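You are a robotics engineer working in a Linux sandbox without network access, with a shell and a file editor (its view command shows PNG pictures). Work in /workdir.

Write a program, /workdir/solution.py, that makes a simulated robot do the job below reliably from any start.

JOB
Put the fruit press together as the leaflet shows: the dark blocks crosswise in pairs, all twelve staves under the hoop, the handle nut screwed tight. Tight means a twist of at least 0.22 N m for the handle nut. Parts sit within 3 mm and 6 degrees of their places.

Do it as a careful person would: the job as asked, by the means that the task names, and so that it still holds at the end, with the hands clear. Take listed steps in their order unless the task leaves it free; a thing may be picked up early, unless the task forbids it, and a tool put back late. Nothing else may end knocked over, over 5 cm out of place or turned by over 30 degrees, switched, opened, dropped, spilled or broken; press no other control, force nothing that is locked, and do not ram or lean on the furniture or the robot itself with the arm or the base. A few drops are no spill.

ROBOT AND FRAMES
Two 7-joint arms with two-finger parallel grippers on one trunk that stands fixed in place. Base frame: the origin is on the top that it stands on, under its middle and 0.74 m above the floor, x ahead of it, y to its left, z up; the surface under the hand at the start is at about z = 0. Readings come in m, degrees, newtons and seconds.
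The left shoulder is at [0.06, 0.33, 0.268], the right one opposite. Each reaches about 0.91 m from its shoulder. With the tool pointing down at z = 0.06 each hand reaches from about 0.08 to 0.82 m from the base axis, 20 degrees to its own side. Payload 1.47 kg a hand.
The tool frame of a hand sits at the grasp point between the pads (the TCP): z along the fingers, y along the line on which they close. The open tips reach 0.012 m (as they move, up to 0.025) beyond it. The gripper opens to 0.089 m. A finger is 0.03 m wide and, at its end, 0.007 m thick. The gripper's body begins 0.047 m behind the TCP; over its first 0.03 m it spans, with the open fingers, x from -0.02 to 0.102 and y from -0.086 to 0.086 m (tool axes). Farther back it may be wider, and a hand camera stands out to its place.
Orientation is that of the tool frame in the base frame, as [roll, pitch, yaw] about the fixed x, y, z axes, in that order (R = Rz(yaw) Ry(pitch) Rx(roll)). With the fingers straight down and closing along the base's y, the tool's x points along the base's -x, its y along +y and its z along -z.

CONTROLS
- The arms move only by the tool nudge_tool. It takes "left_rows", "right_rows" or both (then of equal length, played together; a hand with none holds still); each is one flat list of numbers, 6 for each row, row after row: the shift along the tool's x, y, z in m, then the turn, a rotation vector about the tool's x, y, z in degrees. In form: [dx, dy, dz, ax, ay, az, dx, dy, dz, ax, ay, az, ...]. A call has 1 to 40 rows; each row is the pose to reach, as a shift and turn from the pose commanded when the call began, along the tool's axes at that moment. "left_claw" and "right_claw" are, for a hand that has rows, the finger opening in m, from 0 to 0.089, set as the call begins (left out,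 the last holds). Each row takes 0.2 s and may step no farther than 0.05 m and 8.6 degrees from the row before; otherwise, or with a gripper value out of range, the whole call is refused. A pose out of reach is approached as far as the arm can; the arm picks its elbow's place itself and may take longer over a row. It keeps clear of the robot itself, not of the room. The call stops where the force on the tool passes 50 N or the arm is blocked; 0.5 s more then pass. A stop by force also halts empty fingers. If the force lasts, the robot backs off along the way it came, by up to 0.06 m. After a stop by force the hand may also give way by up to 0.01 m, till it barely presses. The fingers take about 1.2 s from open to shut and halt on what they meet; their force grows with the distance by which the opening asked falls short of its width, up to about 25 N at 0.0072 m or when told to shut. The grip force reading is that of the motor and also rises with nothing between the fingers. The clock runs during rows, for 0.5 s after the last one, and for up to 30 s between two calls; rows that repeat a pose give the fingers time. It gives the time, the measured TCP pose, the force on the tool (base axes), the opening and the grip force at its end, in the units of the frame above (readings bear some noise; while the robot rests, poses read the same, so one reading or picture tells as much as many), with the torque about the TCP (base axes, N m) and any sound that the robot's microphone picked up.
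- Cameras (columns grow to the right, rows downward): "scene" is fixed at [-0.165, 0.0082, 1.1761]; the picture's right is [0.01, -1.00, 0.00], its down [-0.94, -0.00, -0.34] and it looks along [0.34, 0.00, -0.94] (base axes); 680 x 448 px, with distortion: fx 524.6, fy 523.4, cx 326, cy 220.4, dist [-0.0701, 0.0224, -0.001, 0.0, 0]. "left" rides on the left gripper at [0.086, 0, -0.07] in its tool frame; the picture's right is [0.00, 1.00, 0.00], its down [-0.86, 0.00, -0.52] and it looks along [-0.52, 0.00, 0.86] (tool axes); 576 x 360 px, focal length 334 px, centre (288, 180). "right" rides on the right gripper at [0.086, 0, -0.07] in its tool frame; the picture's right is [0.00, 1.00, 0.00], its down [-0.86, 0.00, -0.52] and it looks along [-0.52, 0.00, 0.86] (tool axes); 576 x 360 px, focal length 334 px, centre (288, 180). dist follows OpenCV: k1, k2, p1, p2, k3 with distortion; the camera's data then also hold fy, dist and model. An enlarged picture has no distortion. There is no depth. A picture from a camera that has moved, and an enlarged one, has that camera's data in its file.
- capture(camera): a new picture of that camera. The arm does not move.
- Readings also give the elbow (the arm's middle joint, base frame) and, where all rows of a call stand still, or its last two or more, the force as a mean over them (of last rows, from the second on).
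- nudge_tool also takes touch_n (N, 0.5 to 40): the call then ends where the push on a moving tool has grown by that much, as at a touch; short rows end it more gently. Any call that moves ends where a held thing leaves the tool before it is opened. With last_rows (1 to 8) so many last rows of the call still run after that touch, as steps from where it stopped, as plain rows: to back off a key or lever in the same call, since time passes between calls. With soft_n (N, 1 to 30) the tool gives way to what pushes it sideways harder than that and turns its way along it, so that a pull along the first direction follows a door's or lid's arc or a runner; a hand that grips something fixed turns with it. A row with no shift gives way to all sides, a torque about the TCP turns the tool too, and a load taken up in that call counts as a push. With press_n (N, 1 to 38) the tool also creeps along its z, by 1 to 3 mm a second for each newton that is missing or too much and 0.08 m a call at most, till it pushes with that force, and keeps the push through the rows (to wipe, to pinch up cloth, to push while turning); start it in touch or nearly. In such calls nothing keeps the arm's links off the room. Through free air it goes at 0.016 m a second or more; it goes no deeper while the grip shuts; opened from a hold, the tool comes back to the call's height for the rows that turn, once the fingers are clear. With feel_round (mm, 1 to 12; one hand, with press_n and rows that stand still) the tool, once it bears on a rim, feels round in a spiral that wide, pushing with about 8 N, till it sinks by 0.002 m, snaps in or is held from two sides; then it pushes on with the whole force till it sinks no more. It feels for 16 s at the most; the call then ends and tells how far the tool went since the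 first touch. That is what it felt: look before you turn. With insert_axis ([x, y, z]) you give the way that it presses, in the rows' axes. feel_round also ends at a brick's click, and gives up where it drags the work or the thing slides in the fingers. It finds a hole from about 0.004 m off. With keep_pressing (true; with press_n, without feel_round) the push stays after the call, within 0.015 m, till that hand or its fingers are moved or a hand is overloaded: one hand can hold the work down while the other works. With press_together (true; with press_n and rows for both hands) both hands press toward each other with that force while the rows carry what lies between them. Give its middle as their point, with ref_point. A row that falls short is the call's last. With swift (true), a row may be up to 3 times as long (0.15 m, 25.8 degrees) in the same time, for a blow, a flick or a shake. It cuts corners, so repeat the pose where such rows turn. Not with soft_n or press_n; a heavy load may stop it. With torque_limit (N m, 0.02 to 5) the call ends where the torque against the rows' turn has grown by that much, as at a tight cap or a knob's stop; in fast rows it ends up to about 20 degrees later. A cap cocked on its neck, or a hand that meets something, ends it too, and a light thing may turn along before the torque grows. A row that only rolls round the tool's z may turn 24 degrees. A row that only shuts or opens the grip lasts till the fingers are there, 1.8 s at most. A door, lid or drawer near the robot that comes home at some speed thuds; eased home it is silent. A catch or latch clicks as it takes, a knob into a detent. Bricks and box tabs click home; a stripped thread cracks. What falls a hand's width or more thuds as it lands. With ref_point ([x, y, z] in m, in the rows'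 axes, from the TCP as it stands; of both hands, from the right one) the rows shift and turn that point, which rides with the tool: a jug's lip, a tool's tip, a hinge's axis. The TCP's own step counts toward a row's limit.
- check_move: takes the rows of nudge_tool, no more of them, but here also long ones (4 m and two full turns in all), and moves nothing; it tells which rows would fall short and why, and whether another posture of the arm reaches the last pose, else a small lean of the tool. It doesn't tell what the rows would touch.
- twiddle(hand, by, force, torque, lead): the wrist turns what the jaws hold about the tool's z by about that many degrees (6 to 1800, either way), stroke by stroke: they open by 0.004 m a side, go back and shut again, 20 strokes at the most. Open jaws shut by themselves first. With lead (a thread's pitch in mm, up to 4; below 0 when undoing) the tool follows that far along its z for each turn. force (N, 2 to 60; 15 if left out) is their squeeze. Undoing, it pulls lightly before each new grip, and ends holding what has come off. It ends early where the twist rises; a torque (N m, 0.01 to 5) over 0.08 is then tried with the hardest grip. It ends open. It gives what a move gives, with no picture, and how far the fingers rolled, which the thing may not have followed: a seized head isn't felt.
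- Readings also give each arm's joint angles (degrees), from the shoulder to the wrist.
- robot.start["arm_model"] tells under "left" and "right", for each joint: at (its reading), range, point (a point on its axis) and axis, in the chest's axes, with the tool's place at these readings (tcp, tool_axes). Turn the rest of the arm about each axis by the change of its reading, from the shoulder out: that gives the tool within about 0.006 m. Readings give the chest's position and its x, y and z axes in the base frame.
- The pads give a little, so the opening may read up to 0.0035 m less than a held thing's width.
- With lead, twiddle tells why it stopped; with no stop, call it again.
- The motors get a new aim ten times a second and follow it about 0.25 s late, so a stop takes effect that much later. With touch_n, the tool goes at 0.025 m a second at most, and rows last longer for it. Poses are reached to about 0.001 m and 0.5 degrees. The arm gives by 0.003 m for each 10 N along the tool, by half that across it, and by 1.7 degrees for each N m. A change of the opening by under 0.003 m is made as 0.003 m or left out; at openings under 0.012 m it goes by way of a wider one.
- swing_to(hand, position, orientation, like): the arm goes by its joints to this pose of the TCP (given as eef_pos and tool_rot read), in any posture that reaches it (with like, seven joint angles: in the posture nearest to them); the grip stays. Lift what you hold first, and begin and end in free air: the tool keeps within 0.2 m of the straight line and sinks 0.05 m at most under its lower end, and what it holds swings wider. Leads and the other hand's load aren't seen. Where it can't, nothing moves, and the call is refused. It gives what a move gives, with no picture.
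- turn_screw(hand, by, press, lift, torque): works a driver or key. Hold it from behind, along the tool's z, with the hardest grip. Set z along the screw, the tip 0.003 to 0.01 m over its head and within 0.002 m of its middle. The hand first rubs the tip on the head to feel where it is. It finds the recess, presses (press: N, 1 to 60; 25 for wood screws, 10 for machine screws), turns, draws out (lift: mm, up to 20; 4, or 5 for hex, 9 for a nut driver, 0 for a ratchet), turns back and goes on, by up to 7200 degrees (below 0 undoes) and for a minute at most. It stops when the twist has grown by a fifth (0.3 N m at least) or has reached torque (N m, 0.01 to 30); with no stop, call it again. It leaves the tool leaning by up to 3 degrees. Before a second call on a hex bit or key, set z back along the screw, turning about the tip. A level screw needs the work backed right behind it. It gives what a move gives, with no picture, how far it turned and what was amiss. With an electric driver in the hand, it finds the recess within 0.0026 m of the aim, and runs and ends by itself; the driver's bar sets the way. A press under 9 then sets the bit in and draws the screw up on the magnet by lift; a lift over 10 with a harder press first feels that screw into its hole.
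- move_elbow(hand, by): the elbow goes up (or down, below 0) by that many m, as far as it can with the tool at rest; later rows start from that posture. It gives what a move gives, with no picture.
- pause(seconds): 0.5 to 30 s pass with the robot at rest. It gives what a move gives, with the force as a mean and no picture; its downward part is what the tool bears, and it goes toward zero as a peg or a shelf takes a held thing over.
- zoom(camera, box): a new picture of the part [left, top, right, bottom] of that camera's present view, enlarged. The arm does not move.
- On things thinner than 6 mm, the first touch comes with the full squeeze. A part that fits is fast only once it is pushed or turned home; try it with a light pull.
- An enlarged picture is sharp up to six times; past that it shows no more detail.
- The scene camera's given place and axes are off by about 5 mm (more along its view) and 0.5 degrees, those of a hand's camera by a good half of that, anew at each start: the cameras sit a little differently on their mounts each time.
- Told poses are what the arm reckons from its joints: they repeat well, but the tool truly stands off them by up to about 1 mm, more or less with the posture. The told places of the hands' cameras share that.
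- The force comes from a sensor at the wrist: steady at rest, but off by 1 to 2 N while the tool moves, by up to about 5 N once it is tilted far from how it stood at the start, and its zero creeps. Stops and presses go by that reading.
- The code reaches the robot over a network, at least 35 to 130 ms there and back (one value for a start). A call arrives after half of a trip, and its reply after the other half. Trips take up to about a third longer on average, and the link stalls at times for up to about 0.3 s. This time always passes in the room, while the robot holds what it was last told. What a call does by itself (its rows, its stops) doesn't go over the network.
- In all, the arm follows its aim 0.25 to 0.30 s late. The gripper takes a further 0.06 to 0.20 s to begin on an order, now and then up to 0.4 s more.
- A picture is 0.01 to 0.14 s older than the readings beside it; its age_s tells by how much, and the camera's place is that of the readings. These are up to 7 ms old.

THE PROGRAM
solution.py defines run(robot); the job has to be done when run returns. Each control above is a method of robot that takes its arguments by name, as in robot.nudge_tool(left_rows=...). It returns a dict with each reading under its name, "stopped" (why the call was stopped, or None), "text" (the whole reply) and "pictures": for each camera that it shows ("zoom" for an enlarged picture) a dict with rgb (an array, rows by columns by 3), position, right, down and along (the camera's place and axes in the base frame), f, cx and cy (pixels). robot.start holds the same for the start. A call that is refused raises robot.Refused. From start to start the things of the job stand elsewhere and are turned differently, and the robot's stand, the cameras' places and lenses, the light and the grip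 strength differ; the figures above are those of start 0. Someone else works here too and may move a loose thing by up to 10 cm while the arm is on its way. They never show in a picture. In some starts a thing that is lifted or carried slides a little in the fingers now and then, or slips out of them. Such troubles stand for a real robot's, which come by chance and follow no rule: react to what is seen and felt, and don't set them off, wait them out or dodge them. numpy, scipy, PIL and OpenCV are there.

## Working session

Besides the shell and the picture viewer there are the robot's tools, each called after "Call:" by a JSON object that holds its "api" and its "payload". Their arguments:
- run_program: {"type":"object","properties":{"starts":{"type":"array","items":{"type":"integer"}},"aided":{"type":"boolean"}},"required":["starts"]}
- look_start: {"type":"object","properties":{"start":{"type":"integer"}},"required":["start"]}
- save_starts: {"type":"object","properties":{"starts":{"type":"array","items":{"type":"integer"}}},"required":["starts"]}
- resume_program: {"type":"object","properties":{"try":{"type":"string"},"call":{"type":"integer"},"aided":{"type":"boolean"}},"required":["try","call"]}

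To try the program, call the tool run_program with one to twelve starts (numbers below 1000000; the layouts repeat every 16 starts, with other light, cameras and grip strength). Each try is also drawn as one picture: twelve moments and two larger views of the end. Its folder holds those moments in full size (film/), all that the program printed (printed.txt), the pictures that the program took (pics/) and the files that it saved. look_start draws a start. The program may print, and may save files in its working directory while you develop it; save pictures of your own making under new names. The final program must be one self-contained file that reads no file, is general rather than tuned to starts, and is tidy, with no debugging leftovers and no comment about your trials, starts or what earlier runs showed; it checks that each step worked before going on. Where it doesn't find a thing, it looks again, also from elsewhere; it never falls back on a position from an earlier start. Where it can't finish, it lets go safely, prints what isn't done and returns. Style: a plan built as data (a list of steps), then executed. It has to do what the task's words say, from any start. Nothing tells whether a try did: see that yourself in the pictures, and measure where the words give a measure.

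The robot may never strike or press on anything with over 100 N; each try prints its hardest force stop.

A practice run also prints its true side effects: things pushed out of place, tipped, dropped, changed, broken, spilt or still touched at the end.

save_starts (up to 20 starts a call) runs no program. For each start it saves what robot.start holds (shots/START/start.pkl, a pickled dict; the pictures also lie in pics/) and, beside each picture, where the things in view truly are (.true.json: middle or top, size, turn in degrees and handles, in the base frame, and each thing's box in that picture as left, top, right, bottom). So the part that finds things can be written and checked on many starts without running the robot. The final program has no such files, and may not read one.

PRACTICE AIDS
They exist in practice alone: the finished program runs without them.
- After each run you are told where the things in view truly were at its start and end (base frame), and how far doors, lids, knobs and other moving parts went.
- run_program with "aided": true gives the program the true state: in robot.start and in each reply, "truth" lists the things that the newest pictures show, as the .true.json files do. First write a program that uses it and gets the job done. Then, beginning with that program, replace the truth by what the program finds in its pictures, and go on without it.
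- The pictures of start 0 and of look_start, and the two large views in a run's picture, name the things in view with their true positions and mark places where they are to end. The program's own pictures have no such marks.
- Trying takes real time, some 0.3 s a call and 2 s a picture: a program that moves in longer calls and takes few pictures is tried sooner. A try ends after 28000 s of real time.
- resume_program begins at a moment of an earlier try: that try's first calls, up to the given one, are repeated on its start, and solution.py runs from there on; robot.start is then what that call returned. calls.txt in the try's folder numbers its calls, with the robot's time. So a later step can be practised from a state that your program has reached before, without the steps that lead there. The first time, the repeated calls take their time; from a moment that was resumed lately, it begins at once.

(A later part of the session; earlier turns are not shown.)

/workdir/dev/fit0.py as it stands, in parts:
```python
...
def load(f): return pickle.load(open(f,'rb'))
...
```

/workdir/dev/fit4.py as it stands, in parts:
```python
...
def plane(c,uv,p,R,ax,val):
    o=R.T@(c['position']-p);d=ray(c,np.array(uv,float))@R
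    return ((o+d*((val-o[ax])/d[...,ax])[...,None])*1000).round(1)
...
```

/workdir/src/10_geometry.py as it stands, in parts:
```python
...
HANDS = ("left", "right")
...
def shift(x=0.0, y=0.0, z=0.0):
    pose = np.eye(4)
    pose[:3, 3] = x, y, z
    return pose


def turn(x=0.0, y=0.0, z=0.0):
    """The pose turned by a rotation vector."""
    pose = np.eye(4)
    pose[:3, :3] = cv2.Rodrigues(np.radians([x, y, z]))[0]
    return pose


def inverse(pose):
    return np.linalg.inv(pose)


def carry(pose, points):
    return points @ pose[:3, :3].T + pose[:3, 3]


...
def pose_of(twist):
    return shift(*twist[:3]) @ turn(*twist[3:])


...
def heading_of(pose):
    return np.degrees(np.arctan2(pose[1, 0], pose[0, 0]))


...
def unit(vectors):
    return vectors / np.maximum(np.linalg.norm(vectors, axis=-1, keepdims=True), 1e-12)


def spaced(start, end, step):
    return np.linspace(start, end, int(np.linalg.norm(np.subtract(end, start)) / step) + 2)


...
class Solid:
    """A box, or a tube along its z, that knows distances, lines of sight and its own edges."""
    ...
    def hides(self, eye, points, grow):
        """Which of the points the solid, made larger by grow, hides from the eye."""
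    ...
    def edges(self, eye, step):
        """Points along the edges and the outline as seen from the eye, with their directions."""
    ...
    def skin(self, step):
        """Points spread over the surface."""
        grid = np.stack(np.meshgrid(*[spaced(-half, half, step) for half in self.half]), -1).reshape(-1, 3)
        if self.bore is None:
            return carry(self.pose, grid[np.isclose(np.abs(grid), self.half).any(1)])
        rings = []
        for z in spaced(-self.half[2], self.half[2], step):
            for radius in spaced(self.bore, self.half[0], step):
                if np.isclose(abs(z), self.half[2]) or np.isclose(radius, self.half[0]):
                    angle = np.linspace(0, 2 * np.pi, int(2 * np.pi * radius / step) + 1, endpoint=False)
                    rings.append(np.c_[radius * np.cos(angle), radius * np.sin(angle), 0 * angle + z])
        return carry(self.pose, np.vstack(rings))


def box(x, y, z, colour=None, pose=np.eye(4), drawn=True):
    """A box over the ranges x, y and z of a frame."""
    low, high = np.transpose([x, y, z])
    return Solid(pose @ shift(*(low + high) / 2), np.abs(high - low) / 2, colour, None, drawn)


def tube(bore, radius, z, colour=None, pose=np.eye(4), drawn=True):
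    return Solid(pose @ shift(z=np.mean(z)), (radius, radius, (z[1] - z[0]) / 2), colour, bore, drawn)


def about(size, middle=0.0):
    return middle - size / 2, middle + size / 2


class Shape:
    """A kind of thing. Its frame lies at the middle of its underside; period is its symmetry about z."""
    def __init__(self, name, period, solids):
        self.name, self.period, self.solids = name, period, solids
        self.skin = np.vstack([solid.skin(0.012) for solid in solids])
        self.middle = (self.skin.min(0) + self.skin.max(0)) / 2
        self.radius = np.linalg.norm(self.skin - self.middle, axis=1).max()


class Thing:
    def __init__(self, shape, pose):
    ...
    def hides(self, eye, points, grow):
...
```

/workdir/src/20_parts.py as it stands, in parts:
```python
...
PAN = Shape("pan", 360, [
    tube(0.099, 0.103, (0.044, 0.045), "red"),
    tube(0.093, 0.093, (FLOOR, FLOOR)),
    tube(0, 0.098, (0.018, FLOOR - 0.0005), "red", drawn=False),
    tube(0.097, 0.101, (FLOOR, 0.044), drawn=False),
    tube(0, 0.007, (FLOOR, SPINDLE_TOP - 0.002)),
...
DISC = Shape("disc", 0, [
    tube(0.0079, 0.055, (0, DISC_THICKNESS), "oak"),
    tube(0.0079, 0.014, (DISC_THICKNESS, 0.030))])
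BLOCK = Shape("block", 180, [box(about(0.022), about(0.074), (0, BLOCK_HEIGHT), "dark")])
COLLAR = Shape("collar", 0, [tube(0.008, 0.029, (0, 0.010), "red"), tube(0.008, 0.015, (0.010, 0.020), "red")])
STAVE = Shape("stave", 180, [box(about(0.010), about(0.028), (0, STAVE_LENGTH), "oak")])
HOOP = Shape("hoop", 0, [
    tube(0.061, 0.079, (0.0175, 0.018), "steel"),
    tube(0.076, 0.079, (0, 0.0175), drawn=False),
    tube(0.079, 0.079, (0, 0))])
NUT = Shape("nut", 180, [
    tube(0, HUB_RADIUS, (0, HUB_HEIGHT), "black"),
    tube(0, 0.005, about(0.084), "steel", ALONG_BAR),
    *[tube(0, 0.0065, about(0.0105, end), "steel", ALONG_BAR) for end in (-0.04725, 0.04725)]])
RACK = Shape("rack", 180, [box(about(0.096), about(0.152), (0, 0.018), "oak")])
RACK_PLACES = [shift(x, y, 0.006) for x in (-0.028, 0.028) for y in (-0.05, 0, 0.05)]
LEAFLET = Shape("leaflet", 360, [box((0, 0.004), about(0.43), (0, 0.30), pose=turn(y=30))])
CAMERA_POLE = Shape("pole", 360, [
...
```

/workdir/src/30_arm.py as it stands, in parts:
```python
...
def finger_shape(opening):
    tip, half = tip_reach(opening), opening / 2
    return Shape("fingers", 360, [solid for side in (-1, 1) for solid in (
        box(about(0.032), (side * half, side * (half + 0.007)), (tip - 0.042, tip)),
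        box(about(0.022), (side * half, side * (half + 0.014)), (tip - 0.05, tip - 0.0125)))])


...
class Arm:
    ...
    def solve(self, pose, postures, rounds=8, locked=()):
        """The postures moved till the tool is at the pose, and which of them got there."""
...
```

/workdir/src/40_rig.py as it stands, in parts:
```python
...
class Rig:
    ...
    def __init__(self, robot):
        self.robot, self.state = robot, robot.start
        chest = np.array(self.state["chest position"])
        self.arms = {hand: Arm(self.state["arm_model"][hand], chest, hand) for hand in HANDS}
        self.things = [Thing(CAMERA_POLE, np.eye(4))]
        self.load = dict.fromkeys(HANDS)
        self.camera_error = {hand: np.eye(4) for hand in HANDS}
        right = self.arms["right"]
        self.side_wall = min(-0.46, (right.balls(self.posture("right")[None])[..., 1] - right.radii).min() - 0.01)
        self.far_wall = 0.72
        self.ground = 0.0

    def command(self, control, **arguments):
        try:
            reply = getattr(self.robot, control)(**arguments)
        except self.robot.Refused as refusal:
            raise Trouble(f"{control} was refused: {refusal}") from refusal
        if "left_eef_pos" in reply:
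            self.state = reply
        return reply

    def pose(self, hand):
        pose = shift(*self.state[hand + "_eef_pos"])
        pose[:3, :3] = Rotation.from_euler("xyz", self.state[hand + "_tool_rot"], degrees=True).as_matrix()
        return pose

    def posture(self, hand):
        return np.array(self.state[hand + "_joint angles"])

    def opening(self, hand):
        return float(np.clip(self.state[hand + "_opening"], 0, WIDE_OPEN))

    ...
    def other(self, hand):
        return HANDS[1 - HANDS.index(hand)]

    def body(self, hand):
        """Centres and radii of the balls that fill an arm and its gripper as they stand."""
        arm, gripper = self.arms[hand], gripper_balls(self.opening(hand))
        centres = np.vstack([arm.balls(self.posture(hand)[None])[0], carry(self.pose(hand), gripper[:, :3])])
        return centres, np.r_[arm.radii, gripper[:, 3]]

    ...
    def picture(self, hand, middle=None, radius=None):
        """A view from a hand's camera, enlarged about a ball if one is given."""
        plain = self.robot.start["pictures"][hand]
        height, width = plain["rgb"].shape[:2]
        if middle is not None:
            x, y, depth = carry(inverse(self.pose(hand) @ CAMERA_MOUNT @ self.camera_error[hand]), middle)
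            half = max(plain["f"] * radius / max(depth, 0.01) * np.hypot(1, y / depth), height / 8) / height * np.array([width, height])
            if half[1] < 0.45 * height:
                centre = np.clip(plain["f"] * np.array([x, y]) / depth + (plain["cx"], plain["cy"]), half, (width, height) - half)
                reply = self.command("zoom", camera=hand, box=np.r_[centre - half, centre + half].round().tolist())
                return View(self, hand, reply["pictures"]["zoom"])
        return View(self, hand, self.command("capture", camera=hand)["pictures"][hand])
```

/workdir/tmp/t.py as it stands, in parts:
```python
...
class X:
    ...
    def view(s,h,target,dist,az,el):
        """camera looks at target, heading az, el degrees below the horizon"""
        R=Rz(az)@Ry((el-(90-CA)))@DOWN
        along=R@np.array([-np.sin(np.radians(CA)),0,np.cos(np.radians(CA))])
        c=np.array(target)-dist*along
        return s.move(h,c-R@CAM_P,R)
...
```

View /workdir/tmp/a.png

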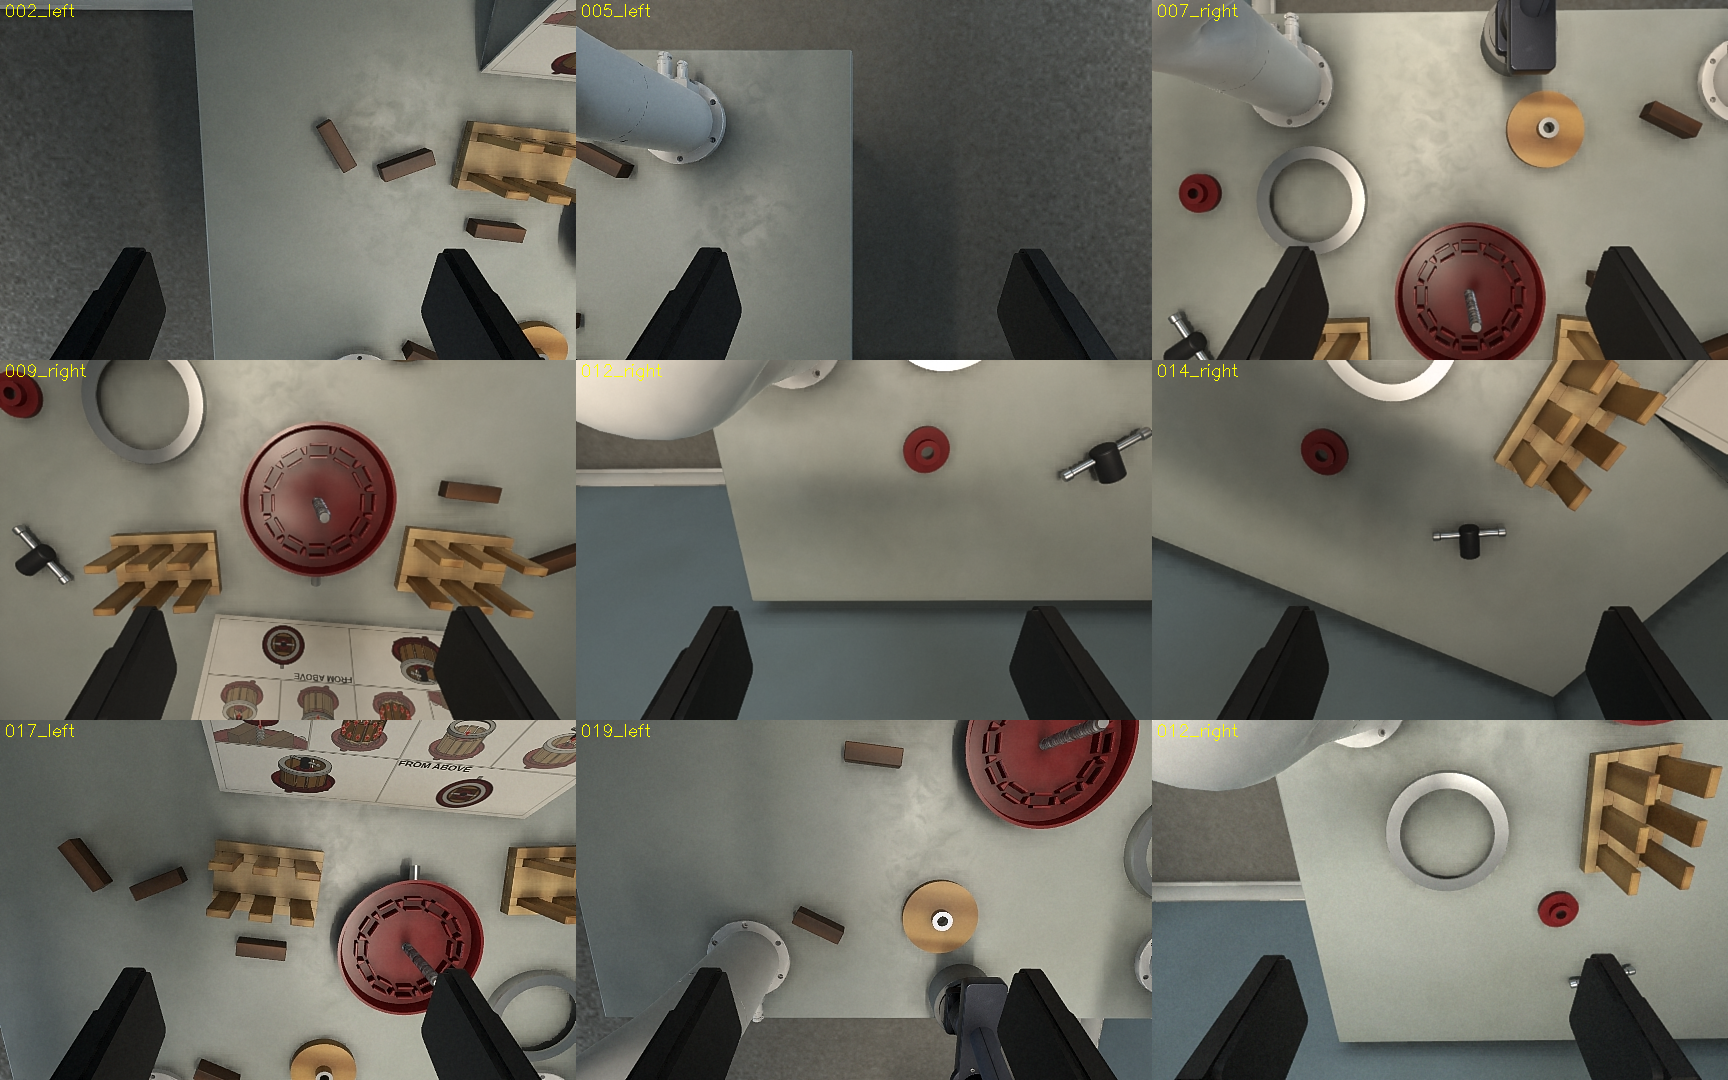

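```bash
cd /workdir && cat > dev/lib.py <<'E'
"""offline helpers: load the sources, replay records"""
import pickle,glob,sys,time,os,json
import numpy as np, cv2
np.set_printoptions(precision=4,suppress=True,linewidth=200)
def source(ns,upto='99'):
    for f in sorted(glob.glob('/workdir/src/*.py')):
        if os.path.basename(f)[:2]<=upto: exec(compile(open(f).read(),f,'exec'),ns)
def record(run):
    out=[];f=open(run+'/calls.pkl','rb')
    while True:
        try: out.append(pickle.load(f))
        except EOFError: return out
def decode(rep):
    if isinstance(rep,dict) and rep.get('pictures'):
        rep=dict(rep);rep['pictures']={c:{a:(cv2.imdecode(np.frombuffer(b,np.uint8),1) if a=='rgb' else b) for a,b in p.items()} for c,p in rep['pictures'].items()}
    return rep
class Stub:
    class Refused(Exception): pass
    def __init__(s,start): s.start=start
def views_of(ns,run,start=True):
    rec=record(run);rig=ns['Rig'](Stub(decode(rec[0][2])));vs=[]
    if start: vs=[ns['View'](rig,h,rig.robot.start['pictures'][h]) for h in('left','right')]
    for v in vs: v.n=0
    for n,(name,k,rep) in enumerate(rec[1:],1):
        if not isinstance(rep,dict): continue
        if 'left_eef_pos' in rep: rig.state=rep
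        if name in('capture','zoom'):
            vs.append(ns['View'](rig,k['camera'],decode(rep)['pictures']['zoom' if name=='zoom' else k['camera']]));vs[-1].n=n
    return rig,vs
def truth(layout): return json.load(open(f'/workdir/shots/{layout%16}/pics/000_scene.true.json'))['things']
def draw(view,things,others=(),sc=1,label=''):
    im=cv2.resize(np.clip(view.rgb[:,:,::-1],0,255).astype(np.uint8),None,fx=sc,fy=sc,interpolation=cv2.INTER_CUBIC)
    for t in things:
        o=view.outline(t,others)
        for u in (view.project(o.points)+.5)*sc:
            if 0<=u[0]<im.shape[1]-1 and 0<=u[1]<im.shape[0]-1: im[int(u[1]),int(u[0])]=(0,255,0); im[int(u[1]),int(u[0])+1]=(0,255,0)
    cv2.putText(im,label,(4,14),0,.5,(0,255,255),1)
    return im
def sheet(ims,cols,out='/workdir/tmp/a.png'):
    ims=list(ims)
    while len(ims)%cols: ims.append(ims[0]*0)
    cv2.imwrite(out,np.vstack([np.hstack(ims[i:i+cols]) for i in range(0,len(ims),cols)]))
E
cat > src/50_view.py <<'E'
# ---------------------------------------------------------------- seeing

Outline = namedtuple("Outline", "points directions share")
Match = namedtuple("Match", "pose edges colour share")


def ramp(values, none, full):
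    return np.clip((values - none) / (full - none), 0, 1)


class View:
    """One picture of a hand's camera, with what stood in its way."""

    def __init__(self, rig, hand, picture):
        self.rig, self.hand, self.tool = rig, hand, rig.pose(hand)
        self.told = shift(*picture["position"])
        self.told[:3, :3] = Rotation.from_matrix(np.transpose([picture[axis] for axis in ("right", "down", "along")])).as_matrix()
        self.focal, self.centre = picture["f"], np.array([picture["cx"], picture["cy"]]) - 0.5
        self.rgb = picture["rgb"].astype(np.float32)
        self.size = np.array(self.rgb.shape[1::-1])
        self.level = cv2.GaussianBlur(np.sqrt(self.rgb + 10), (0, 0), 0.8)
        along = cv2.blur(self.level, (1, 5))
        self.faint = max(0.12, 3 * float(np.median(np.linalg.norm(along[:, 2:] - along[:, :-2], axis=2))))
        self.fingers = Thing(finger_shape(rig.opening(hand)), self.tool)
        arm = rig.arms[hand]
        lower = arm.ball_links <= 4
        centres, radii = rig.body(rig.other(hand))
        self.ball_centres = np.vstack([arm.balls(rig.posture(hand)[None])[0, lower], centres[radii > 0.006]])
        self.ball_radii = np.r_[arm.radii[lower], radii[radii > 0.006]]
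        self.colours = {}

    @property
    def camera(self):
        return self.told @ self.rig.camera_error[self.hand]

    @property
    def eye(self):
        return self.camera[:3, 3]

    def flatten(self, local):
        return self.focal * local[..., :2] / np.maximum(local[..., 2:], 1e-3) + self.centre

    def project(self, points):
        return self.flatten(carry(inverse(self.camera), points))

    def on_plane(self, pixels, height):
        """Where the pixels' rays meet a level plane."""
        rays = np.c_[(pixels - self.centre) / self.focal, np.ones(len(pixels))] @ self.camera[:3, :3].T
        return self.eye + rays * ((height - self.eye[2]) / np.minimum(rays[:, 2:], -0.05))

    def pixel_size(self, point):
        return np.linalg.norm(point - self.eye) / self.focal

    def frames(self, pixels):
        return ((pixels > 3) & (pixels < self.size - 4)).all(-1)

    def shows(self, points, others=()):
        """Which points lie in the picture with nothing known before them."""
        eye, shown = self.eye, self.frames(self.project(points))
        if shown.any():
            ways, balls = points[shown] - eye, self.ball_centres - eye
            lengths = (ways ** 2).sum(1)[:, None]
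            along = np.clip(ways @ balls.T / lengths, 0, 1)
            clear = ((balls ** 2).sum(1) - 2 * along * (ways @ balls.T) + along ** 2 * lengths > self.ball_radii ** 2).all(1)
            near = eye + ways - 0.003 * unit(ways)
            for thing in (self.fingers, *others):
                clear &= ~thing.hides(eye, near, 0.001)
            shown[shown] = clear
        return shown

    def own_edges(self, thing, pixels_apart):
        """The edges that a thing turns to the camera."""
        eye, step = carry(inverse(thing.pose), self.eye), pixels_apart * self.pixel_size(thing.middle)
        points, directions = map(np.vstack, zip(*[solid.edges(eye, step) for solid in thing.shape.solids if solid.drawn]))
        points, directions = carry(thing.pose, points), directions @ thing.pose[:3, :3].T
        across = np.linalg.norm(np.cross(directions, unit(points - self.eye)), axis=1) > 0.25
        seen = across & ~thing.hides(self.eye, points, -0.0002)
        return points[seen], directions[seen]

    def outline(self, thing, others=()):
        points, directions = self.own_edges(thing, 5)
        shown = self.shows(points, [other for other in others if other is not thing])
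        return Outline(points[shown], directions[shown], shown.mean() if len(shown) else 0)

    def sample(self, image, pixels):
        flat = pixels.reshape(len(pixels), -1, 2).astype(np.float32)
        values = cv2.remap(image, flat, None, cv2.INTER_LINEAR, borderMode=cv2.BORDER_REPLICATE)
        return values.reshape(pixels.shape[:-1] + image.shape[2:])

    def nearest_edges(self, outline, reach):
        """For each point: its pixel, the normal there, and how far along it the picture has an edge (or nan)."""
        pixels = self.project(outline.points)
        along = unit(self.project(outline.points + 1e-4 * outline.directions) - pixels)
        normals = along[:, ::-1] * (1, -1)
        steps = np.arange(-np.ceil(reach) - 2, np.ceil(reach) + 3)
        grid = pixels[:, None, None] + steps[:, None, None] * normals[:, None, None] + np.arange(-2, 3)[:, None] * along[:, None, None]
        profile = self.sample(self.level, grid).mean(2)
        strength = np.linalg.norm(profile[:, 2:] - profile[:, :-2], axis=2)
        before, here, after = strength[:, :-2], strength[:, 1:-1], strength[:, 2:]
        offsets = steps[2:-2] + 0.5 * (before - after) / np.minimum(before - 2 * here + after, -1e-6)
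        peaks = (here >= before) & (here > after) & (here > self.faint)
        worth = peaks * np.sqrt(np.minimum(here, 8 * self.faint)) * np.exp(-(steps[2:-2] / reach) ** 2)
        best = np.arange(len(pixels)), worth.argmax(1)
        return pixels, normals, np.where(peaks[best], offsets[best], np.nan)

    def table_colour(self):
        """The colour of the bare table, as this picture has it."""
        points = np.stack(np.meshgrid(spaced(0.05, 0.55, 0.01), spaced(-0.42, 0.42, 0.01), 0.0), -1).reshape(-1, 3)
        return self.sample(self.rgb, self.project(points[self.shows(points)])[:, None])[:, 0]

    def tints(self):
        """Redness, yellowness and brightness of each pixel, as logarithms relative to the table."""
        light = np.log((cv2.GaussianBlur(self.rgb, (0, 0), 1.0) + 6) / (self.rig.table_colour[self.hand] + 6))
        return light[..., 0] - light[..., 1], light[..., 1] - light[..., 2], light.mean(2)


E
sed -i 's/        self.camera_error = {hand: np.eye(4) for hand in HANDS}/&\n        self.table_colour = {}/' src/40_rig.py
cat > dev/t_col.py <<'E'
import sys;sys.path.insert(0,'/workdir/dev')
from lib import *
source(globals())
import matplotlib; matplotlib.use('Agg'); import matplotlib.pyplot as plt
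E
python3 dev/t_col.py 2>&1 | tail -1
cat > dev/t_col.py <<'E'
import sys;sys.path.insert(0,'/workdir/dev')
from lib import *
source(globals())
D={}
for run in sorted(glob.glob('runs/00[89]_*')):
    n=int(run.split('start')[1]);rig,vs=views_of(globals(),run)
    for h in HANDS: rig.table_colour[h]=np.median(np.vstack([v.table_colour() for v in vs if v.hand==h and v.n]),0)
    print(n,rig.table_colour,np.round([v.faint for v in vs[:2]],2))
    T=[]
    for t in truth(n):
        sh={'press pan':PAN,'oak stave':STAVE,'dark press block':BLOCK}[t['name']];c=t['centre']
        T.append(Thing(sh,shift(c[0],c[1],t['foot_top_z'][0])@turn(z=t['yaw']+(0 if sh is STAVE else 90))@shift(-.0085*(sh is PAN))))
    for v in vs:
        tt=np.dstack(v.tints())
        for t in T:
            if t.shape is PAN: P=[(r*np.cos(a),r*np.sin(a),.03) for r in(.03,.045,.085) for a in range(20)]
            elif t.shape is BLOCK: P=[(0,y,.026) for y in(-.02,0,.02)]
            else: P=[(x,0,z) for x in(-.005,.005) for z in(.04,.06,.08)]
            P=carry(t.pose,np.array(P));P=P[v.shows(P,T)]
            if len(P): D.setdefault(t.shape.name,[]).append(v.sample(tt,v.project(P)[:,None])[:,0])
        if v.n: D.setdefault('table',[]).append(v.sample(tt,v.project((lambda P:P[v.shows(P,T)])(np.c_[np.random.uniform(.05,.55,300),np.random.uniform(-.4,.4,300),np.zeros(300)]))[:,None])[:,0]) if len(v.table_colour())>500 else 0
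for k,v in D.items():
    v=np.vstack(v);print(k,len(v));print(np.percentile(v,[1,5,25,50,75,95,99],axis=0).T.round(2))
E
python3 dev/t_col.py
```

```text
ModuleNotFoundError: No module named 'matplotlib'
16 {'left': array([137.7881, 134.5659, 121.8306], dtype=float32), 'right': array([137.7188, 131.    , 114.    ], dtype=float32)} [0.31 0.19]
20 {'left': array([132.1992, 121.7812, 105.1406], dtype=float32), 'right': array([150.5361, 145.438 , 125.9873], dtype=float32)} [0.38 0.3 ]
26 {'left': array([171.9062, 166.2061, 150.4146], dtype=float32), 'right': array([121.7119, 121.7344, 111.7646], dtype=float32)} [0.2  0.32]
28 {'left': array([150.9688, 146.2627, 132.501 ], dtype=float32), 'right': array([140.0498, 138.7666, 127.6377], dtype=float32)} [0.22 0.21]
17 {'left': array([161.0312, 158.3799, 144.7227], dtype=float32), 'right': array([147.5   , 143.0615, 127.5469], dtype=float32)} [0.19 0.22]
18 {'left': array([155.    , 146.4609, 126.1211], dtype=float32), 'right': array([124.7754, 122.7812, 110.    ], dtype=float32)} [0.36 0.32]
19 {'left': array([164.6055, 159.0386, 142.3594], dtype=float32), 'right': array([152.8125, 137.0156, 116.1484], dtype=float32)} [0.29 0.3 ]
21 {'left': array([141.0059, 143.7656, 136.3916], dtype=float32), 'right': array([144.0254, 140.292 , 130.375 ], dtype=float32)} [0.36 0.19]
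22 {'left': array([157.5562, 153.6675, 141.8813], dtype=float32), 'right': array([110.2759, 114.    , 107.4253], dtype=float32)} [0.2  0.14]
23 {'left': array([134.0312, 133.1943, 122.0283], dtype=float32), 'right': array([143.0234, 142.8438, 127.123 ], dtype=float32)} [0.22 0.22]
24 {'left': array([159.8721, 159.1968, 146.7539], dtype=float32), 'right': array([159.5288, 146.8965, 129.7188], dtype=float32)} [0.35 0.28]
25 {'left': array([153.125 , 138.2734, 123.1562], dtype=float32), 'right': array([128.9473, 128.9141, 118.4844], dtype=float32)} [0.28 0.23]
27 {'left': array([147.9082, 140.0625, 127.0815], dtype=float32), 'right': array([150.9604, 148.4844, 136.8242], dtype=float32)} [0.25 0.36]
29 {'left': array([149.8789, 137.7715, 121.3428], dtype=float32), 'right': array([120.9473, 120.3262, 109.916 ], dtype=float32)} [0.3  0.19]
30 {'left': array([143.    , 143.    , 132.9844], dtype=float32), 'right': array([134.    , 132.3828, 122.3726], dtype=float32)} [0.23 0.2 ]
31 {'left': array([151.5249, 147.3857, 135.5063], dtype=float32), 'right': array([134.8164, 135.3203, 124.1797], dtype=float32)} [0.41 0.39]
pan 4582
[[ 0.09  0.14  0.35  0.63  0.84  1.02  1.12]
 [-0.1  -0.08 -0.06 -0.04 -0.03 -0.02 -0.01]
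 [-1.14 -0.97 -0.77 -0.59 -0.28  0.15  0.3 ]]
stave 958
[[ 0.19  0.21  0.24  0.26  0.29  0.34  0.36]
 [ 0.33  0.36  0.39  0.42  0.46  0.5   0.53]
 [-1.31 -1.19 -0.98 -0.82 -0.67 -0.5  -0.41]]
block 503
[[ 0.11  0.13  0.2   0.25  0.29  0.33  0.35]
 [ 0.03  0.05  0.11  0.15  0.22  0.27  0.31]
 [-1.27 -1.15 -0.93 -0.73 -0.52 -0.38 -0.28]]
table 12416
[[-0.08 -0.06 -0.04 -0.03 -0.01  0.17  0.27]
 [-0.08 -0.04 -0.02 -0.01 -0.    0.24  0.35]
 [-1.03 -0.52 -0.12  0.05  0.16  0.28  0.4 ]]
```

```bash
cd /workdir && python3 - <<'E'
s=open('src/50_view.py').read()
s=s[:s.index("    def table_colour(self):")]+'''    def table_pixels(self):
        """The colours that the picture has where the table lies before the robot."""
        points = np.stack(np.meshgrid(spaced(0.05, 0.55, 0.01), spaced(-0.42, 0.42, 0.01), 0.0), -1).reshape(-1, 3)
        columns, rows = self.project(points[self.shows(points)]).astype(int).T
        return self.rgb[rows, columns]

    def colour(self, name):
        """How well each pixel has a colour, judged against that of the table."""
        if not self.colours:
            light = np.log((cv2.GaussianBlur(self.rgb, (0, 0), 1.0) + 6) / (self.rig.table_colour[self.hand] + 6))
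            red, yellow, bright = light[..., 0] - light[..., 1], light[..., 1] - light[..., 2], light.mean(2)
            hue, strength = np.degrees(np.arctan2(yellow, red)), np.hypot(red, yellow)
            grey = ramp(strength, 0.28, 0.18)
            self.colours = {
                "red": ramp(np.abs(hue + 12), 28, 20) * ramp(strength, 0.07, 0.13),
                "dark": ramp(np.abs(hue - 29), 26, 19) * ramp(strength, 0.05, 0.1) * ramp(bright, 0.1, -0.15),
                "oak": ramp(np.abs(hue - 60), 20, 13) * ramp(strength, 0.15, 0.25),
                "black": grey * ramp(bright, -0.35, -0.7),
                "steel": grey}
        return self.colours[name]

    def edge_maps(self, others):
        """For six directions, how well an edge with that normal lies near each pixel; nothing where the view is blocked."""
        size = self.pixel_size(self.on_plane(self.centre[None], 0)[0])
        level = cv2.GaussianBlur(self.level, (0, 0), max(0.3, 0.0005 / size))
        across, down = (cv2.Sobel(level, -1, *order) * max(1, 0.0005 / size) / 4 for order in ((1, 0), (0, 1)))
        whole = np.sqrt((across ** 2 + down ** 2).sum(2))
        grid = np.stack(np.meshgrid(*[np.arange(2, side, 4) for side in self.size]), -1)
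        free = self.shows(self.on_plane(grid.reshape(-1, 2), 0.01), others).reshape(grid.shape[:2])
        free = cv2.resize(free.astype(np.float32), tuple(self.size))
        brush = cv2.getStructuringElement(cv2.MORPH_ELLIPSE, (2 * int(0.002 / size + 0.5) + 1,) * 2)
        maps = []
        for angle in np.radians(np.arange(0, 180, 30)):
            part = np.linalg.norm(across * np.cos(angle) + down * np.sin(angle), axis=2).astype(np.float32)
            edge = ramp(part, self.faint, 3 * self.faint) * (part > 0.9 * whole)
            maps.append((cv2.GaussianBlur(cv2.dilate(edge, brush), (0, 0), 0.001 / size) - 0.3) * free)
        return np.array(maps)

    def support(self, maps, points, directions):
        """The edge maps' values for edges through points; rows of points share their directions."""
        pixels, first = self.project(points), points.reshape(-1, *directions.shape)[0]
        along = self.project(first + 1e-4 * directions) - self.project(first)
        bins = np.round(np.degrees(np.arctan2(along[:, 0], -along[:, 1])) / 30).astype(int) % 6
        columns, rows = np.moveaxis(np.clip(pixels + 0.5, 0, self.size - 1).astype(int), -1, 0)
        return maps[bins, rows, columns] * self.frames(pixels)


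def adjust(shape, views, poses_of, spread, reaches, others=()):
    """The values for which poses_of(values), one pose for each view, lays the shape's edges on the pictures'."""
    spread = np.array(spread, float)
    values = np.zeros(len(spread))
    for reach in reaches:
        pairs = []
        for index, (view, pose) in enumerate(zip(views, poses_of(values * spread))):
            thing = Thing(shape, pose)
            outline = view.outline(thing, others)
            if len(outline.points):
                span = max(2, reach / view.pixel_size(thing.middle))
                pixels, normals, offsets = view.nearest_edges(outline, span)
                good = ~np.isnan(offsets)
                pairs.append((index, inverse(view.camera), carry(inverse(pose), outline.points[good]),
                              (pixels + normals * offsets[:, None])[good], normals[good] / (0.3 * span)))
        if not pairs:
            break

        def misses(trial):
            poses = poses_of(trial * spread)
            return np.concatenate([((views[index].flatten(carry(back @ poses[index], points)) - pixels) * normals).sum(1)
                                   for index, back, points, pixels, normals in pairs])

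        now = misses(values)
        slopes = np.transpose([(misses(values + 0.01 * step) - now) / 0.01 for step in np.eye(len(values))])
        change = np.zeros(len(values))
        for softness in (3, 2, 1, 1):
            weighted = slopes.T * 0.25 / (1 + ((now + slopes @ change) / softness) ** 2) ** 1.5
            change = -np.linalg.solve(weighted @ slopes + np.eye(len(values)), weighted @ now + values)
        values += change
    return values * spread


def judge(thing, view, others=()):
    """How well a view bears out a thing: the shares of its edges and its colours that are there, and of it that shows."""
    others = [other for other in others if other is not thing]
    outline = view.outline(thing, others)
    if len(outline.points) < 8:
        return Match(thing.pose, 0.0, 0.0, 0.0)
    near = max(1.2, 0.0008 / view.pixel_size(thing.middle))
    edges = np.mean(np.abs(view.nearest_edges(outline, 1.5 * near)[2]) < near)
    tints = []
    for colour, core in thing.shape.cores.items():
        points = carry(thing.pose, core)
        points = points[view.shows(points, others)]
        if len(points):
            tints.append(view.sample(view.colour(colour), view.project(points)[:, None]).mean())
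    return Match(thing.pose, edges, min(tints, default=1.0), outline.share)


def refit(thing, view, spread, reaches, others=(), axes=np.eye(4)):
    """Fit a thing to a view; spread tells how far it may shift and turn along the axes."""
    others = [other for other in others if other is not thing]
    hinge = shift(*thing.middle)
    hinge[:3, :3] = axes[:3, :3]
    rest = inverse(hinge) @ thing.pose
    twist = adjust(thing.shape, [view], lambda twist: [hinge @ pose_of(twist) @ rest], spread, reaches, others)
    return judge(Thing(thing.shape, hinge @ pose_of(twist) @ rest), view, others)


def hunt(view, shape, poses, others, area=((-0.1, -1.0), (0.8, 1.0)), most=6):
    """Places in a view where a thing may lie in one of the poses, shifted over the table; the likeliest first."""
    corners = view.on_plane(np.array([(0, 0), (0, 1), (1, 0), (1, 1)]) * view.size, 0)[:, :2]
    low, high = np.maximum(corners.min(0) - shape.radius, area[0]), np.minimum(corners.max(0) + shape.radius, area[1])
    step = max(0.004, shape.radius / 35)
    spots = np.stack(np.meshgrid(np.arange(low[0], high[0], step), np.arange(low[1], high[1], step), 0.0), -1).reshape(-1, 3)
    colour, core = next(iter(shape.cores.items()), (None, None))
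    if colour:
        core, tint = core[::max(1, len(core) // 10)], view.colour(colour)
        size = view.pixel_size(view.on_plane(view.centre[None], 0)[0])
        middles = view.project(spots + carry(poses[0], shape.middle))
        close = cv2.distanceTransform((tint < 0.5).astype(np.uint8), cv2.DIST_L2, 3) < 0.5 * shape.radius / size
        spots, middles = spots[view.frames(middles)], middles[view.frames(middles)].astype(int)
        spots = spots[close[middles[:, 1], middles[:, 0]]]
    maps, found = view.edge_maps(others), []
    for pose in poses:
        places, tints = spots, np.ones(len(spots))
        if colour:
            columns, rows = np.clip(view.project(spots[:, None] + carry(pose, core)), 0, view.size - 1).astype(int).T
            tints = tint[rows, columns].mean(0)
            places, tints = spots[tints > 0.5], tints[tints > 0.5]
        cells = np.floor(places[:, :2] / (0.06 + shape.radius)) @ (1, 1000)
        for cell in np.unique(cells):
            inside = places[cells == cell]
            points, directions = view.own_edges(Thing(shape, shift(*inside.mean(0)) @ pose), max(5, 0.06 * shape.radius / view.pixel_size(inside[0])))
            if len(points):
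                scores = view.support(maps, points - inside.mean(0) + inside[:, None], directions).mean(1) + 0.3 * (tints[cells == cell] - 1)
                found += [(scores[index], shift(*inside[index]) @ pose) for index in np.argsort(-scores)[:4] if scores[index] > 0.05]
    chosen = []
    for _, pose in sorted(found, key=lambda pair: -pair[0]):
        if sum(np.linalg.norm(carry(pose, shape.middle) - carry(other, shape.middle)) < 0.6 * shape.radius for other in chosen) < 1:
            chosen.append(pose)
            if len(chosen) == most:
                break
    return chosen


'''
open('src/50_view.py','w').write(s)
s=open('src/10_geometry.py').read()
s=s.replace('''        self.radius = np.linalg.norm(self.skin - self.middle, axis=1).max()
''','''        self.radius = np.linalg.norm(self.skin - self.middle, axis=1).max()
        self.cores = {colour: np.vstack([solid.core() for solid in solids if solid.colour == colour])
                      for colour in dict.fromkeys(solid.colour for solid in solids if solid.colour)}
''')
s=s.replace('''        return carry(self.pose, np.vstack(rings))
''','''        return carry(self.pose, np.vstack(rings))

    def core(self):
        """Points well inside, which show the solid's colour."""
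        bore = self.bore and self.bore + 0.004
        return Solid(self.pose, np.maximum(self.half - 0.004, 0), None, bore).skin(0.012)

    def moved(self, pose):
        return Solid(pose @ self.pose, self.half, self.colour, self.bore, self.drawn)
''')
open('src/10_geometry.py','w').write(s)
s=open('src/20_parts.py').read()
s=s.replace('tube(0.099, 0.103, (0.044, 0.045), "red")','tube(0.099, 0.103, (0.044, 0.045))')
s=s.replace('''LEAFLET = Shape("leaflet", 360, [box((0, 0.004), about(0.43), (0, 0.30), pose=turn(y=30))])''','''FULL_RACK = Shape("rack", 180, RACK.solids + [STAVE.solids[0].moved(place) for place in RACK_PLACES])
LEAFLET = Shape("leaflet", 360, [
    box((0, 0.001), about(0.43), (0, 0.30), pose=turn(y=30)),
    *[box((0.005 + 0.577 * z, 0.16), about(0.425), (0, z), drawn=False) for z in (0.05, 0.1, 0.15, 0.2, 0.25)]])''')
open('src/20_parts.py','w').write(s)
E
cat > dev/t_hunt.py <<'E'
import sys;sys.path.insert(0,'/workdir/dev')
from lib import *
source(globals())
FLAT=(.01,.01,1e-5,1e-3,1e-3,10)
def spins(shape,rest=np.eye(4),step=10): return [turn(z=a)@rest for a in range(0,shape.period or 1,step)]
LY=shift(z=.015)@turn(y=90)@shift(z=-.022)
run=sys.argv[1];rig,vs=views_of(globals(),run)
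for h in HANDS: rig.table_colour[h]=np.median(np.vstack([v.table_pixels() for v in vs if v.hand==h and v.n]),0)
ims=[];known=list(rig.things)
res={id(v):[] for v in vs}
for shape,poses,kw in [(PAN,[np.eye(4)],{}),(LEAFLET,[turn(z=a) for a in range(-12,13,2)],dict(area=((.42,-.5),(.75,.5)),most=1)),(FULL_RACK,spins(RACK,step=5),dict(most=3)),(DISC,spins(DISC),{}),(HOOP,spins(HOOP),{}),(COLLAR,spins(COLLAR),{}),(BLOCK,spins(BLOCK),{}),(NUT,[turn(z=a)@LY for a in range(0,360,10)],{})]:
    t=time.time();al=[]
    for i,v in enumerate(vs):
        for p in hunt(v,shape,poses,known,**kw):
            m=refit(Thing(shape,p),v,FLAT,(.006,.004,.002,.002),known);al.append((m,i))
    al.sort(key=lambda x:-x[0].edges*x[0].colour*min(1,x[0].share+.3));out=[]
    for m,i in al:
        c=carry(m.pose,shape.middle)
        for o in out:
            if np.linalg.norm(carry(o[0][0].pose,shape.middle)-c)<.6*shape.radius: o.append((m,i));break
        else: out.append([(m,i)])
    print(shape.name,round(time.time()-t,1))
    cnt={'block':4,'rack':2}.get(shape.name,1)
    for k,o in enumerate(out[:cnt+2]):
        print('  ',o[0][0].pose[:2,3].round(3),round(heading_of(o[0][0].pose)),' '.join(f'v{i}:{m.edges:.2f}/{m.colour:.2f}/{m.share:.2f}' for m,i in o[:4]))
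        if k<cnt: known.append(Thing(shape,o[0][0].pose))
sheet([draw(v,known[1:],known,label=str(i)) for i,v in enumerate(vs)][:9],3)
E
python3 dev/t_hunt.py runs/008_start16
```

```text
pan 2.6
   [ 0.361 -0.06 ] 0 v4:0.88/0.97/0.91 v8:0.86/0.99/0.81 v0:0.85/0.96/0.68 v9:0.89/0.98/0.58
leaflet 8.1
   [0.563 0.004] -5 v5:1.00/1.00/0.28 v1:0.88/1.00/0.35 v8:0.79/1.00/0.28 v2:0.32/1.00/0.28
   [ 0.69  -0.123] -4 v0:0.63/1.00/0.42
rack 10.5
   [ 0.456 -0.281] 2 v5:0.94/1.00/0.89 v1:0.91/1.00/1.00 v7:0.84/1.00/0.91 v8:0.46/0.92/0.50
   [0.455 0.145] 174 v5:0.88/1.00/0.93 v8:0.89/0.98/1.00 v2:0.87/0.99/0.79 v0:0.86/1.00/1.00
   [0.525 0.135] 6 v0:0.37/0.54/1.00
disc 1.1
   [0.122 0.039] 0 v8:0.97/0.95/0.64 v4:0.95/0.87/1.00 v9:0.91/0.87/1.00 v2:1.00/1.00/0.22
   [0.456 0.114] 0 v0:0.45/1.00/0.33 v8:0.44/0.62/0.43 v2:0.39/0.60/0.42 v5:0.48/0.32/0.43
   [ 0.459 -0.296] 0 v7:0.50/1.00/0.22 v8:0.42/0.87/0.36 v1:0.33/0.14/0.35
hoop 7.5
   [ 0.23  -0.288] 1 v4:0.97/1.00/0.93 v5:0.96/1.00/0.77 v8:0.88/1.00/0.50
   [ 0.041 -0.331] 0 v4:0.53/1.00/0.70
   [0.049 0.349] 0 v9:0.50/1.00/0.68 v3:0.49/0.99/0.67
collar 1.2
   [ 0.228 -0.465] 0 v6:0.88/1.00/1.00 v4:0.87/1.00/1.00 v7:0.80/1.00/1.00 v5:0.77/1.00/0.84
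   [ 0.281 -0.1  ] 0 v9:1.00/1.00/0.10
   [ 0.293 -0.135] 0 v9:0.64/1.00/0.14
block 2.1
   [0.345 0.136] 173 v2:1.00/1.00/1.00 v5:1.00/1.00/1.00 v9:1.00/1.00/1.00 v8:1.00/1.00/1.00
   [0.473 0.383] 122 v2:1.00/1.00/1.00 v0:0.97/1.00/0.95 v8:0.97/1.00/1.00
   [0.12  0.219] 154 v3:1.00/0.98/0.76 v9:0.97/1.00/1.00 v4:0.94/1.00/1.00 v8:1.00/1.00/0.52
   [0.448 0.285] 21 v8:1.00/0.98/1.00 v0:0.93/1.00/0.92 v2:0.93/0.95/1.00 v5:0.79/0.97/0.58
   [0.446 0.311] 19 v5:0.76/1.00/0.52
   [0.58  0.065] 173 v8:0.69/0.19/0.44
nut 25.2
   [ 0.46  -0.493] 150 v5:0.82/1.00/1.00 v6:0.82/0.99/0.94 v7:0.78/1.00/1.00 v1:0.63/1.00/1.00
   [ 0.094 -0.3  ] -98 v8:0.85/1.00/0.35
   [ 0.642 -1.004] -37 v6:0.66/1.00/0.44
```

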